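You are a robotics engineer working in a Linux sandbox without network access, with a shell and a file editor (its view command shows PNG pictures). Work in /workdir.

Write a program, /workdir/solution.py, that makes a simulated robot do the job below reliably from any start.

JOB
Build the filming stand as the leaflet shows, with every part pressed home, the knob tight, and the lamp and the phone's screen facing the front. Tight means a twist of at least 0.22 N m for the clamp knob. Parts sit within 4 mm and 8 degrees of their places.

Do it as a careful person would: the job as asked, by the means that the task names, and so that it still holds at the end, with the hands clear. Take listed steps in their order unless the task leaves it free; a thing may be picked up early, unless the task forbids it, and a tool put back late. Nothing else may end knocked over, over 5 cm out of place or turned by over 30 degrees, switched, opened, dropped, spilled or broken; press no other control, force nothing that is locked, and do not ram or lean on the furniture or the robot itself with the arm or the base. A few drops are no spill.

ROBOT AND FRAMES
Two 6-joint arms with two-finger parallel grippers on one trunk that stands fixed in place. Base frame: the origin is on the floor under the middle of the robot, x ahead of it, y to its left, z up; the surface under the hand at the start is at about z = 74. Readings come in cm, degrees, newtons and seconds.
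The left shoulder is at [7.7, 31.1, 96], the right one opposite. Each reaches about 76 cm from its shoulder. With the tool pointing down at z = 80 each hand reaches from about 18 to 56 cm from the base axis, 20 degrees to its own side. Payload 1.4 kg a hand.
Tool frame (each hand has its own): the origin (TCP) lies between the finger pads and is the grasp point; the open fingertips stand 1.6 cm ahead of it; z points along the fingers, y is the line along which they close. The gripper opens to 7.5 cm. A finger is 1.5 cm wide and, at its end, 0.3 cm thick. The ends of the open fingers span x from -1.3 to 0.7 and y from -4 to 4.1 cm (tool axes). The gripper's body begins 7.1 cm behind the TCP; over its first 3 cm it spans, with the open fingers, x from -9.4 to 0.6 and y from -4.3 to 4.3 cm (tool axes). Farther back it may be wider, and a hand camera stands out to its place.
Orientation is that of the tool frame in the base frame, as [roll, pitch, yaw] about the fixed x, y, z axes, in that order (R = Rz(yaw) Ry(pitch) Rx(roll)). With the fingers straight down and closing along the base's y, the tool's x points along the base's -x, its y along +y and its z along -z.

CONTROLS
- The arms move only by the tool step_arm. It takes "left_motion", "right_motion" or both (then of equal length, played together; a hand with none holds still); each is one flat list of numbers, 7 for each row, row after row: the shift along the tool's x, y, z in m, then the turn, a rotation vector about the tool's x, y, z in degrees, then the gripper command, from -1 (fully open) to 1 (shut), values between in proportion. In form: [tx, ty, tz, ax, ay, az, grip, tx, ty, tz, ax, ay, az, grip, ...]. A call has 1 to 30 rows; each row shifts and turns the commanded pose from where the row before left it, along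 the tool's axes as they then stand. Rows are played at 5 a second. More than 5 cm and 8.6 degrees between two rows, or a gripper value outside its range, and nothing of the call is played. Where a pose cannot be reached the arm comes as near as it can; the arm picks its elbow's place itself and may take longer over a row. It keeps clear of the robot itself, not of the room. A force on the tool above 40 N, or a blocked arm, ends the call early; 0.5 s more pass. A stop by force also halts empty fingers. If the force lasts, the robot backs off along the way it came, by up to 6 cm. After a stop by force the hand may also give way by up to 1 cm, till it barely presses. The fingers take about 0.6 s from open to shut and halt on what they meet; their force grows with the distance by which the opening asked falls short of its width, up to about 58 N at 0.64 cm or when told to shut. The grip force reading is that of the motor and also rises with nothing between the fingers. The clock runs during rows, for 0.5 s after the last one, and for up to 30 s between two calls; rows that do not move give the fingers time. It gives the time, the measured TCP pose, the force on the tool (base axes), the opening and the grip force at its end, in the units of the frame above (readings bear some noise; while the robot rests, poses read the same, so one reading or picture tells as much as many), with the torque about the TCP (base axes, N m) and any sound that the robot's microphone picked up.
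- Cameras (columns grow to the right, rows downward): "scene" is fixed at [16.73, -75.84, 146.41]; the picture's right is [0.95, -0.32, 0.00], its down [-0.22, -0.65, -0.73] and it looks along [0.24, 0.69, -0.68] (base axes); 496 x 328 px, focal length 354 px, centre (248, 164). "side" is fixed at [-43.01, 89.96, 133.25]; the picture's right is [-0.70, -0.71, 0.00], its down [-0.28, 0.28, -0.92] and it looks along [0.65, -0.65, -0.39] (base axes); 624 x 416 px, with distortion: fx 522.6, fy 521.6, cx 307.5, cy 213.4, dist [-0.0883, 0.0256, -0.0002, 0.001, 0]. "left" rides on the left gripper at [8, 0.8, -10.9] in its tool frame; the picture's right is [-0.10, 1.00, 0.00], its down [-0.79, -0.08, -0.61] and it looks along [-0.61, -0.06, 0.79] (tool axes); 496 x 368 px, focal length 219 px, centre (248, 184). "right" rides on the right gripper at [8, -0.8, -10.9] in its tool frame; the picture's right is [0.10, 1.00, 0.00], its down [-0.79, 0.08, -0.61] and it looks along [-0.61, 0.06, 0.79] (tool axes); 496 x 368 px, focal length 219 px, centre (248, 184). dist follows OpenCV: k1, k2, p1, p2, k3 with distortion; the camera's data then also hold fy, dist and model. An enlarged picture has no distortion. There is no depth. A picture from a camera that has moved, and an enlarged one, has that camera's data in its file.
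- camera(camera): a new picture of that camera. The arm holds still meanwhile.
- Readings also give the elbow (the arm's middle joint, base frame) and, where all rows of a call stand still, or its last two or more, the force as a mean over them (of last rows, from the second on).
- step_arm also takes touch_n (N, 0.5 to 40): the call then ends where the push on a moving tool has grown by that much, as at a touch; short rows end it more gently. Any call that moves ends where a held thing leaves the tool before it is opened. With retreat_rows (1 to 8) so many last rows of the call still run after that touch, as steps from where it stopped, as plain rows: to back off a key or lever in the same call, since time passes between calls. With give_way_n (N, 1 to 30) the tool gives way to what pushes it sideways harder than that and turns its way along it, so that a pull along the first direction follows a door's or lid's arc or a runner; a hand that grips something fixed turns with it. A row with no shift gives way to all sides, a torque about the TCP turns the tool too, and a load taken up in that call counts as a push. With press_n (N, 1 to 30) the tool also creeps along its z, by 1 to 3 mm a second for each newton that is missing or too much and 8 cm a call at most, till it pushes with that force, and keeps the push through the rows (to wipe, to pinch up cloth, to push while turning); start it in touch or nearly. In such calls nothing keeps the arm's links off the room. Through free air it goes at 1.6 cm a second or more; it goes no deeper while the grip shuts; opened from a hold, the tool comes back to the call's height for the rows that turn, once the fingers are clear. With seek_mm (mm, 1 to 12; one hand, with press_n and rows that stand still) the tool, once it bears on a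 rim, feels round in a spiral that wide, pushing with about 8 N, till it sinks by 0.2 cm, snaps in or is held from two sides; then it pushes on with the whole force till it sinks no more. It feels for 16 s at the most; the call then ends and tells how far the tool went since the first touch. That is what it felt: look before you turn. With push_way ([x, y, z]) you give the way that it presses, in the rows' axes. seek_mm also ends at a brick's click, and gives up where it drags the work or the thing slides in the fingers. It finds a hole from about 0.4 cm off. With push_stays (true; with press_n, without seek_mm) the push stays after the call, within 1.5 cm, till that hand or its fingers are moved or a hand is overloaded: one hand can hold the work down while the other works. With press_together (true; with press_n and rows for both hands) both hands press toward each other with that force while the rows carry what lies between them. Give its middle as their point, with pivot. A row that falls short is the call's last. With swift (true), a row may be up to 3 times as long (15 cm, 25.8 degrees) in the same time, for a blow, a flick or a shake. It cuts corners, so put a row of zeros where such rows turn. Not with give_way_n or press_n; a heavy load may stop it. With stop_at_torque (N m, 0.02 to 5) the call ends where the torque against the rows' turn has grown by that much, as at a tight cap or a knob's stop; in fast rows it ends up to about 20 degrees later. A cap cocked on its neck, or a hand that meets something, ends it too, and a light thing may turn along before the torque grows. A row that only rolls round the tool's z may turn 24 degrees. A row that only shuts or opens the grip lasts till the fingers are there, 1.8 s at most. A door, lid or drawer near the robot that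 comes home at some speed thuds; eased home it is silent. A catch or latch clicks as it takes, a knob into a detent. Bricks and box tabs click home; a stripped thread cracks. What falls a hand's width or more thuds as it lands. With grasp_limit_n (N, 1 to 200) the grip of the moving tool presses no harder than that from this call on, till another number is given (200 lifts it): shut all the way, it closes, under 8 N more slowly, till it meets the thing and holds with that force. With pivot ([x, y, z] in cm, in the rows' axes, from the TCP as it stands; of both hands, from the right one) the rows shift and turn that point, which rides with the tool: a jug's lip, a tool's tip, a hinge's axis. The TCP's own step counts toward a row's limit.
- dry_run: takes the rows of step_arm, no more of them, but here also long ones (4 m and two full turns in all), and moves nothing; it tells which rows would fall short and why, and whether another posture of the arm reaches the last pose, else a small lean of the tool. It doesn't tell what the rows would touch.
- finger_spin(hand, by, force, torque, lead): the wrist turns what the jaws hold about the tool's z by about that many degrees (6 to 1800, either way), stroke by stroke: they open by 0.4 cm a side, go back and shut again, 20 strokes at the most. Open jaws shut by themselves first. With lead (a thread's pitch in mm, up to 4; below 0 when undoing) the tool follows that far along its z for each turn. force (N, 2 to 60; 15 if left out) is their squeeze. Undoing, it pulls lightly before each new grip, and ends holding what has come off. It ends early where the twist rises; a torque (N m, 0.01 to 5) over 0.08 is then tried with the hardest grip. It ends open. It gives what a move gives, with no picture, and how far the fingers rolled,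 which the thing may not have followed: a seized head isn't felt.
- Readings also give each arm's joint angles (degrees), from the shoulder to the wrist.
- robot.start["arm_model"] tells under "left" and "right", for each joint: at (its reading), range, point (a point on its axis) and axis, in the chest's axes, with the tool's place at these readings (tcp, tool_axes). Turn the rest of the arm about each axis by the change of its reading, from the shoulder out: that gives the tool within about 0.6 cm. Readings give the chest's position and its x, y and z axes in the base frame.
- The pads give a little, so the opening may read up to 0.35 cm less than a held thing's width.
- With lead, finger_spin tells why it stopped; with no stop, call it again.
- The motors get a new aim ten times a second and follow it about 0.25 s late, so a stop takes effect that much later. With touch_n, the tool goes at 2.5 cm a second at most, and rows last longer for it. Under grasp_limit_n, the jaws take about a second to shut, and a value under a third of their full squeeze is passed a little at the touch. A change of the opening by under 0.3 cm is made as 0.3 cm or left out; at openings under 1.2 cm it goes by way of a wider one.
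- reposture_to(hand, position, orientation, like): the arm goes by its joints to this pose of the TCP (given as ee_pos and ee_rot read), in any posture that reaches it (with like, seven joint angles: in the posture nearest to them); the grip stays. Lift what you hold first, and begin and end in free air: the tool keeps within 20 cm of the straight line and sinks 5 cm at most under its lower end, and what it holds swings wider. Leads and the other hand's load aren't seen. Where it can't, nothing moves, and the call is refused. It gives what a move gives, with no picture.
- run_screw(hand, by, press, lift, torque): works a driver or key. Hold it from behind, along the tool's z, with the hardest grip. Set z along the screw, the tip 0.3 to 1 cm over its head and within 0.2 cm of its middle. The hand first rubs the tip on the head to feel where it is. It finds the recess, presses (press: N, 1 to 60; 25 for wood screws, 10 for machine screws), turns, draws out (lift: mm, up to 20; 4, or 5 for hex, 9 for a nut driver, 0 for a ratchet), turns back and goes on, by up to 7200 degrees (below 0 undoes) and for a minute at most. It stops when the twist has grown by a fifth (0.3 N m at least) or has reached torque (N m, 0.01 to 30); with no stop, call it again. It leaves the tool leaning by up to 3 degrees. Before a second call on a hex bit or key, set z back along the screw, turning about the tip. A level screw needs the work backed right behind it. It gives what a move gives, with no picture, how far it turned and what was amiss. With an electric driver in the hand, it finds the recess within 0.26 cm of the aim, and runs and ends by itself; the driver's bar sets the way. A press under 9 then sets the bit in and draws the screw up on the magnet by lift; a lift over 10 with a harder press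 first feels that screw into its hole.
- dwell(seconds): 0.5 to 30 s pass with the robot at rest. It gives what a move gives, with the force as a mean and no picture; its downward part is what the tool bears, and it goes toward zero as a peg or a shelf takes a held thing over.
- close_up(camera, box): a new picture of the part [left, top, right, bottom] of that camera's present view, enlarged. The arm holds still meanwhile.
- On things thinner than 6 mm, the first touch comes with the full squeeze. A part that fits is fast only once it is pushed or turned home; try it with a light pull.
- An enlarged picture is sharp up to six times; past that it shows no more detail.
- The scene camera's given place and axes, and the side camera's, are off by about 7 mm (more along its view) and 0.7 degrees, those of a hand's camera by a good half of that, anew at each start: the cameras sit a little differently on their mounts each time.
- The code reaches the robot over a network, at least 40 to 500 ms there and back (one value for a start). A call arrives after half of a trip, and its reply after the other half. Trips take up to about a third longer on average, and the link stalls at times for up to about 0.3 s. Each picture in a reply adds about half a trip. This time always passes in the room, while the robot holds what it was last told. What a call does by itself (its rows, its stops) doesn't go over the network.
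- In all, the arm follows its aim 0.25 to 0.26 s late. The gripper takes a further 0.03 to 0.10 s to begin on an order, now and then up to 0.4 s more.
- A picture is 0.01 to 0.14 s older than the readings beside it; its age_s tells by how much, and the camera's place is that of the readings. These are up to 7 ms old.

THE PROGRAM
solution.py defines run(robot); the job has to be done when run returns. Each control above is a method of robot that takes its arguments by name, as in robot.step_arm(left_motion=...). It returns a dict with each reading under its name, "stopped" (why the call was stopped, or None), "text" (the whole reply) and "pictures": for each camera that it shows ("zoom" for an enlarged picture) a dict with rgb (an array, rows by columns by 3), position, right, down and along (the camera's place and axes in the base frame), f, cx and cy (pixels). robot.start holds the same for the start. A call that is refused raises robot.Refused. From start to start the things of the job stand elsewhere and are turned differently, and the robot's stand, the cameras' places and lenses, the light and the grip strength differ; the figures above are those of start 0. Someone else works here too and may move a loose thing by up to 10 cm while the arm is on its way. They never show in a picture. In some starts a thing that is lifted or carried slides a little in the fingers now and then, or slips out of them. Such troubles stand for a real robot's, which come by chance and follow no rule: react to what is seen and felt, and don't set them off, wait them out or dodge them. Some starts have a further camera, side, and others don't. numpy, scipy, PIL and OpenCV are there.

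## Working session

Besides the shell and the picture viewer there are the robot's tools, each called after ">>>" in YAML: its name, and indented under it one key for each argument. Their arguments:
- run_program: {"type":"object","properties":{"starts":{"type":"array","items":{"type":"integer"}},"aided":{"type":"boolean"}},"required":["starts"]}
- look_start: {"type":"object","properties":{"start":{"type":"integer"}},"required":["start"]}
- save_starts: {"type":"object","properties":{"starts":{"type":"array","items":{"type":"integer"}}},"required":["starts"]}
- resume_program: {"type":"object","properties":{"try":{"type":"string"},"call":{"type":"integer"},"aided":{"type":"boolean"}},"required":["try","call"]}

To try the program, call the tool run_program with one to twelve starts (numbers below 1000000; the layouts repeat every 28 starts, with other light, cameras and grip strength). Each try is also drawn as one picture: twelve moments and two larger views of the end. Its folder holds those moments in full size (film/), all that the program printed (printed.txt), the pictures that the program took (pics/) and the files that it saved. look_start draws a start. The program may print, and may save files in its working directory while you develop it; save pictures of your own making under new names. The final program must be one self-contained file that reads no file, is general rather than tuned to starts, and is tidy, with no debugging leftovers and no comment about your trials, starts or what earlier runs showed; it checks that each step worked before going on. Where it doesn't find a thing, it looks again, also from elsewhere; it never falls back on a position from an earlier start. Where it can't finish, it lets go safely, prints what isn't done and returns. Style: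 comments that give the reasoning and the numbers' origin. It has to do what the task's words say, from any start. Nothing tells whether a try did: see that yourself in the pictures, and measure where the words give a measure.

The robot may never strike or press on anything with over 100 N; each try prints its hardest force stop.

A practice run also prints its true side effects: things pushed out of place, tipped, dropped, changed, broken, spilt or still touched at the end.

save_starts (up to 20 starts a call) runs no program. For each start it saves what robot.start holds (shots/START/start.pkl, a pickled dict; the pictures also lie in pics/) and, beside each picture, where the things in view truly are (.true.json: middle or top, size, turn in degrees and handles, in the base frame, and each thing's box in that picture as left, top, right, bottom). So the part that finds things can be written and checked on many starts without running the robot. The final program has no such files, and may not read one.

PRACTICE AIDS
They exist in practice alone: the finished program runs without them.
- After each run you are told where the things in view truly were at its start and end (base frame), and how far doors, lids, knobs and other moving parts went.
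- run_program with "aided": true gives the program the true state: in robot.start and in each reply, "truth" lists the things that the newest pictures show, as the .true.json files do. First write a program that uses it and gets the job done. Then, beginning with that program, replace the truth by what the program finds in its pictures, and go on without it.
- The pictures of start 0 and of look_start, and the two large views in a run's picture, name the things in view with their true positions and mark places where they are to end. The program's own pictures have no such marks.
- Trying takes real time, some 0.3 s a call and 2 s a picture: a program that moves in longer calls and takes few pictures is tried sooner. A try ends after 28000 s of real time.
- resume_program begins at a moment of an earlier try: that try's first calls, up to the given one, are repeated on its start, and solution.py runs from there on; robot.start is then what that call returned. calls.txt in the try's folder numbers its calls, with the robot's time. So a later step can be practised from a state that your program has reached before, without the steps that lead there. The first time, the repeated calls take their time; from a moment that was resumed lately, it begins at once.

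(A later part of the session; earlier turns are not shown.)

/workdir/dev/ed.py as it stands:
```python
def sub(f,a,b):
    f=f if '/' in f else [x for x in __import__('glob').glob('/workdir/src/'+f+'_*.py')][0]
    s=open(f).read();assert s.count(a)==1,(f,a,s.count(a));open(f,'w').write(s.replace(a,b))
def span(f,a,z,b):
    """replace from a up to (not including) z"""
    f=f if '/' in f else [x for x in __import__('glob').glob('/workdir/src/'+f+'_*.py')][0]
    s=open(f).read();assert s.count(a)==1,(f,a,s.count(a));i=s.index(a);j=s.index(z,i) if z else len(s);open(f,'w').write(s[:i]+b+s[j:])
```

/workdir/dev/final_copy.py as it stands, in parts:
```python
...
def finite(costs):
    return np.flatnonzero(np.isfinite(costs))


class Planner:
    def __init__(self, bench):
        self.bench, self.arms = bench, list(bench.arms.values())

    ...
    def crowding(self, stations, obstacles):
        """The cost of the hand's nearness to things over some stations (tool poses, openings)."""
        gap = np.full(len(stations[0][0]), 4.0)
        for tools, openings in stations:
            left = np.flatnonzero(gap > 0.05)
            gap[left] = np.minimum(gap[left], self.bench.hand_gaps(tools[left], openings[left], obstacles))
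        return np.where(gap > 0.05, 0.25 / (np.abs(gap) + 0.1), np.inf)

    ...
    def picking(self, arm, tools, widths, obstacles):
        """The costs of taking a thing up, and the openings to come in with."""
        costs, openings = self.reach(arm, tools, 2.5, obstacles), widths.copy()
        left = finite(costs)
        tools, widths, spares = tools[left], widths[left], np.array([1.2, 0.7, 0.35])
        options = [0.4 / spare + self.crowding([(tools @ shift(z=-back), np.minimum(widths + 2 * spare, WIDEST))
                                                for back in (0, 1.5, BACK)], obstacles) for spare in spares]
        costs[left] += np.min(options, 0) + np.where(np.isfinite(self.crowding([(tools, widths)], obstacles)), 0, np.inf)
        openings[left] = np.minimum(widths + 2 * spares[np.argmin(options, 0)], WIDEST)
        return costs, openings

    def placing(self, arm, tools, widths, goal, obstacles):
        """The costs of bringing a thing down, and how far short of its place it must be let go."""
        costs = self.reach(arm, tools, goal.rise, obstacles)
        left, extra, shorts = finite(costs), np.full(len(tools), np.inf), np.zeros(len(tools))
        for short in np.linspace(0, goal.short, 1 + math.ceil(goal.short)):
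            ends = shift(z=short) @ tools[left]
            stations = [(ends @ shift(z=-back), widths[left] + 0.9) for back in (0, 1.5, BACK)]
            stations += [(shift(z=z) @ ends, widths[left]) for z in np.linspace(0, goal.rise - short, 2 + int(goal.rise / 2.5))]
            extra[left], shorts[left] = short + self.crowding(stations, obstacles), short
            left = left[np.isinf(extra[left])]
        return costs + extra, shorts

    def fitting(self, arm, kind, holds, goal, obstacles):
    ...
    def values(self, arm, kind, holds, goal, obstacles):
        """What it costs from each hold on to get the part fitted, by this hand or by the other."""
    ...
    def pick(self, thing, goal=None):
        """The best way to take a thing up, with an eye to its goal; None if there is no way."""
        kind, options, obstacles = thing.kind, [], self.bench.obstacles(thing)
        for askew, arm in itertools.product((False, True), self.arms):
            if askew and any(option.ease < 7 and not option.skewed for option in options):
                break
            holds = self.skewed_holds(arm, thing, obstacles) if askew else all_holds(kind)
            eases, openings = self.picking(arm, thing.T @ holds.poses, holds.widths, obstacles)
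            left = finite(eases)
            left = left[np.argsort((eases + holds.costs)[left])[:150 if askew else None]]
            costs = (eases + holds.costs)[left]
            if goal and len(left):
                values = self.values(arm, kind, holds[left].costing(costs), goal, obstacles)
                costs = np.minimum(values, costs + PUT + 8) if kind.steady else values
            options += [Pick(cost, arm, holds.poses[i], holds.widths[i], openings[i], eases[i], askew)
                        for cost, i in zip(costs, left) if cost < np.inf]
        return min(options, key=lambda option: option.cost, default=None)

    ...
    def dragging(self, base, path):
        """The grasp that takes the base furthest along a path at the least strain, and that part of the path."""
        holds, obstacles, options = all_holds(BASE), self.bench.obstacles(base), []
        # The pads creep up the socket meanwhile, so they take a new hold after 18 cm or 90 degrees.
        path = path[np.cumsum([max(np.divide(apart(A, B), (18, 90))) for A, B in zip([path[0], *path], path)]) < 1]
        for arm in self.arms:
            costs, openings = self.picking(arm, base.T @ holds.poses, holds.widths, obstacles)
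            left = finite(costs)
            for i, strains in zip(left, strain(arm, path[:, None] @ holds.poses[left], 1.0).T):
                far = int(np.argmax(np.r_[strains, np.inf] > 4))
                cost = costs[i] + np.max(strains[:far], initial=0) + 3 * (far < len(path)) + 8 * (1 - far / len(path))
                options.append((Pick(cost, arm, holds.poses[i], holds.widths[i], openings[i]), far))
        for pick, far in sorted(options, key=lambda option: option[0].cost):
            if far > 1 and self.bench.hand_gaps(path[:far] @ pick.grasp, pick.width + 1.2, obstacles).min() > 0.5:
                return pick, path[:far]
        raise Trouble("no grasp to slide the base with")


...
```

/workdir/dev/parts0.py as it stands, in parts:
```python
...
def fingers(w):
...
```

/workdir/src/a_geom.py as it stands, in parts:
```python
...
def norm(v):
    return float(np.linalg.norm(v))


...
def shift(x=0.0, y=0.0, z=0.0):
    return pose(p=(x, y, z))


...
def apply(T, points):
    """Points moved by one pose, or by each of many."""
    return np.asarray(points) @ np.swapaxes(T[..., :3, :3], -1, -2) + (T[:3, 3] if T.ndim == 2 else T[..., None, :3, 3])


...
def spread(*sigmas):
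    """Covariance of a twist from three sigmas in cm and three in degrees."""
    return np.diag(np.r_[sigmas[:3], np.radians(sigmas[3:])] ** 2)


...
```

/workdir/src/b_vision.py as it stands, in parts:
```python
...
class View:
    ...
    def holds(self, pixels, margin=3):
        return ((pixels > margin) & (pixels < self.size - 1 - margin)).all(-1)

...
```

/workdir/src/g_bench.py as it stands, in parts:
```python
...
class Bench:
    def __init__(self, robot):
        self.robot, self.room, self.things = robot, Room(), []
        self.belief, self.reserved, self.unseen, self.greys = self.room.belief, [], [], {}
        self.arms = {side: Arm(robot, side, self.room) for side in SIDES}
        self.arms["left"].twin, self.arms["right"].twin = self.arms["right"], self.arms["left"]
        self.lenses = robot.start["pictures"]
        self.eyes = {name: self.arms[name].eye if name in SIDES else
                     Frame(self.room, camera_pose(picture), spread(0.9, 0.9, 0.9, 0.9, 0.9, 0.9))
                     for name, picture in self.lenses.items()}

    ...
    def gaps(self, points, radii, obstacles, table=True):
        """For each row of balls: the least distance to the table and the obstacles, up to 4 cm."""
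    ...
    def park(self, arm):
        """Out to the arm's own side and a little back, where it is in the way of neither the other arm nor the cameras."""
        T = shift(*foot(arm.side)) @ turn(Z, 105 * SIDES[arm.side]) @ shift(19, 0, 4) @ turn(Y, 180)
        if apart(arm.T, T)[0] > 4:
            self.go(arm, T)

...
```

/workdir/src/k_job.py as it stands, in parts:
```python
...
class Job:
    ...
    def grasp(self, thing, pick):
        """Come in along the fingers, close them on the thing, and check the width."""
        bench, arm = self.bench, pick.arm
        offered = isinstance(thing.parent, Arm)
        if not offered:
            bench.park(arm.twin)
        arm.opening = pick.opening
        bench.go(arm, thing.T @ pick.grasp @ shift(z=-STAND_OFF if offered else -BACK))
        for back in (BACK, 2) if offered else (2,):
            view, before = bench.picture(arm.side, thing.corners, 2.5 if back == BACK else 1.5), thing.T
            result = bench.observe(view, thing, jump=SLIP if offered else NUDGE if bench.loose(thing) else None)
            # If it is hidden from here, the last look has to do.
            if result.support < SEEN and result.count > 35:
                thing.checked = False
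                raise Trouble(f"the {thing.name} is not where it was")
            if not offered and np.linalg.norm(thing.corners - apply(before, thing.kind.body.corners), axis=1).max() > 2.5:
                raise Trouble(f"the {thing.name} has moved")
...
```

```bash
cd /workdir && cat > /tmp/e3.py <<'E'
from ed import *
sub('g',"spread(0.9, 0.9, 0.9, 0.9, 0.9, 0.9))","spread(0.6, 0.6, 0.6, 0.6, 0.6, 0.6))")
# --- room for the palm and the camera, and a way up
sub('h',"""        costs[left] += np.min(options, 0) + np.where(np.isfinite(self.crowding([(tools, widths)], obstacles)), 0, np.inf)
        openings[left] = np.minimum(widths + 2 * spares[np.argmin(options, 0)], WIDEST)
        return costs, openings
""","""        costs[left] += np.min(options, 0) + np.where(np.isfinite(self.crowding([(tools, widths)], obstacles)), 0, np.inf)
        openings[left] = np.minimum(widths + 2 * spares[np.argmin(options, 0)], WIDEST)
        tools, left = tools[np.isfinite(costs[left])], finite(costs)
        costs[left] += self.hemmed_in(tools, obstacles)
        return costs, openings

    def hemmed_in(self, tools, obstacles):
        \"\"\"The cost of the palm's and the camera's nearness to things, at a pose and on the way up from it.

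        They are far from what is being looked at, so they are less surely placed than the fingers.
        \"\"\"
        palm, things = HAND[HAND[:, 4] == 0], [(shape, T) for shape, T in obstacles if shape is not WORK_BOARD.body]
        stations = [shift(z=up) @ tools @ shift(z=-back) for up, back in ((0, 0), (0, BACK), (3, 0), (3, BACK), (6, BACK), (10, 0))]
        gap = np.min([self.bench.gaps(apply(T, palm[:, :3]), palm[:, 3], things, False) for T in stations], 0)
        return np.where(gap > 0.05, 8 * np.maximum(1 - gap / 1.3, 0), np.inf)
""")
sub('h',"self.bench, self.arms = bench, list(bench.arms.values())","self.bench, self.arms, self.tried = bench, list(bench.arms.values()), []")
sub('h',"""    def placing(self""","""    def repeating(self, arm, tools):
        \"\"\"The cost of being like grasps that have been tried before: what has failed once will likely fail again.\"\"\"
        marks = np.array([(0, 0, 0), (0, 0, -8), (8, 0, -8)])
        return 5 * sum(np.linalg.norm(apply(tools, marks) - apply(T, marks), axis=-1).max(1) < 4 for other, T in self.tried if other is arm)

    def placing(self""")
sub('h',"""            eases, openings = self.picking(arm, thing.T @ holds.poses, holds.widths, obstacles)
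            left = finite(eases)
""","""            eases, openings = self.picking(arm, thing.T @ holds.poses, holds.widths, obstacles)
            eases += self.repeating(arm, thing.T @ holds.poses)
            left = finite(eases)
""")
sub('h',"""            costs, openings = self.picking(arm, base.T @ holds.poses, holds.widths, obstacles)
            left = finite(costs)
""","""            costs, openings = self.picking(arm, base.T @ holds.poses, holds.widths, obstacles)
            costs += self.repeating(arm, base.T @ holds.poses) / 2
            left = finite(costs)
""")
sub('k',"""        if not offered:
            bench.park(arm.twin)
        arm.opening = pick.opening
""","""        if not offered:
            self.planner.tried.append((arm, thing.T @ pick.grasp))
            bench.park(arm.twin)
        arm.opening = pick.opening
""")
E
./py /tmp/e3.py; grep -n "def apply" -A8 src/a_geom.py; grep -n "^def " src/a_geom.py
```

```text
63:def apply(T, points):
64-    """Points moved by one pose, or by each of many."""
65-    return np.asarray(points) @ np.swapaxes(T[..., :3, :3], -1, -2) + (T[:3, 3] if T.ndim == 2 else T[..., None, :3, 3])
66-
67-
68-def nudge(T, twist):
69-    """T shifted by twist[:3] and turned about its own origin by twist[3:] (outer axes, radians)."""
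70-    return pose(rot(twist[3:]) @ T[:3, :3], T[:3, 3] + twist[:3])
71-
17:def unit(v):
21:def norm(v):
25:def rot(vector):
30:def rotations(vectors):
37:def rotvec(R):
45:def pose(R=np.eye(3), p=(0, 0, 0)):
51:def shift(x=0.0, y=0.0, z=0.0):
55:def turn(axis, degrees):
59:def inv(T):
63:def apply(T, points):
68:def nudge(T, twist):
73:def between(A, B):
78:def apart(A, B):
84:def slide(A, B, count):
90:def about(point, motion):
95:def swing(a, b):
102:def lever(arm):
109:def heading(v):
113:def cross(a, b):
117:def spread(*sigmas):
140:def box(wide, deep, z0, z1, colour, at=(0, 0), radius=0.0):
145:def walls(outer, inner, z0, z1, colour, at=(0, 0)):
152:def lathe(profile, colour, at=(0, 0), sides=24):
158:def moved(solids, T):
162:def surface(solids, spacing):
```

```bash
cd /workdir && wc -l src/*.py && cat solution.py && ls dev
```

```text
   261 src/a_geom.py
   197 src/b_vision.py
    88 src/c_kinematics.py
   183 src/d_parts.py
   122 src/e_belief.py
   209 src/f_arm.py
   287 src/g_bench.py
   509 src/h_plan.py
   418 src/i_search.py
   184 src/j_scout.py
   561 src/k_job.py
  3019 total
import sys; sys.path[:0]=['/workdir/dev','/workdir/src']
import aid
def run(robot): aid.main(robot)
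__pycache__
aid.py
build.py
cp.py
crop.py
cstat.pkl
cstat.py
dbg.py
dimfit.py
e1.py
ed.py
exp.py
fd2.py
final_copy.py
fitdims.py
gt.py
harness.py
k0.py
layouts.pkl
load.py
m.py
mklay.py
mont.py
offline.py
parts0.py
s1.py
s2.py
s3.py
s4.py
sets.pkl
simjob.py
sites.py
sites2.py
sites3.py
sites4.py
t5.py
t6.py
t7.py
t8.py
t9.py
tl.py
trunk.py
tv.py
w1.py
w2.py
x1.py
x2.py
x3.py
x4.py
x5.py
x6.py
x7.py
x8.py
x9.py
y1.py
y2.py
y3.py
y4.py
y5.py
y6.py
y7.py
```

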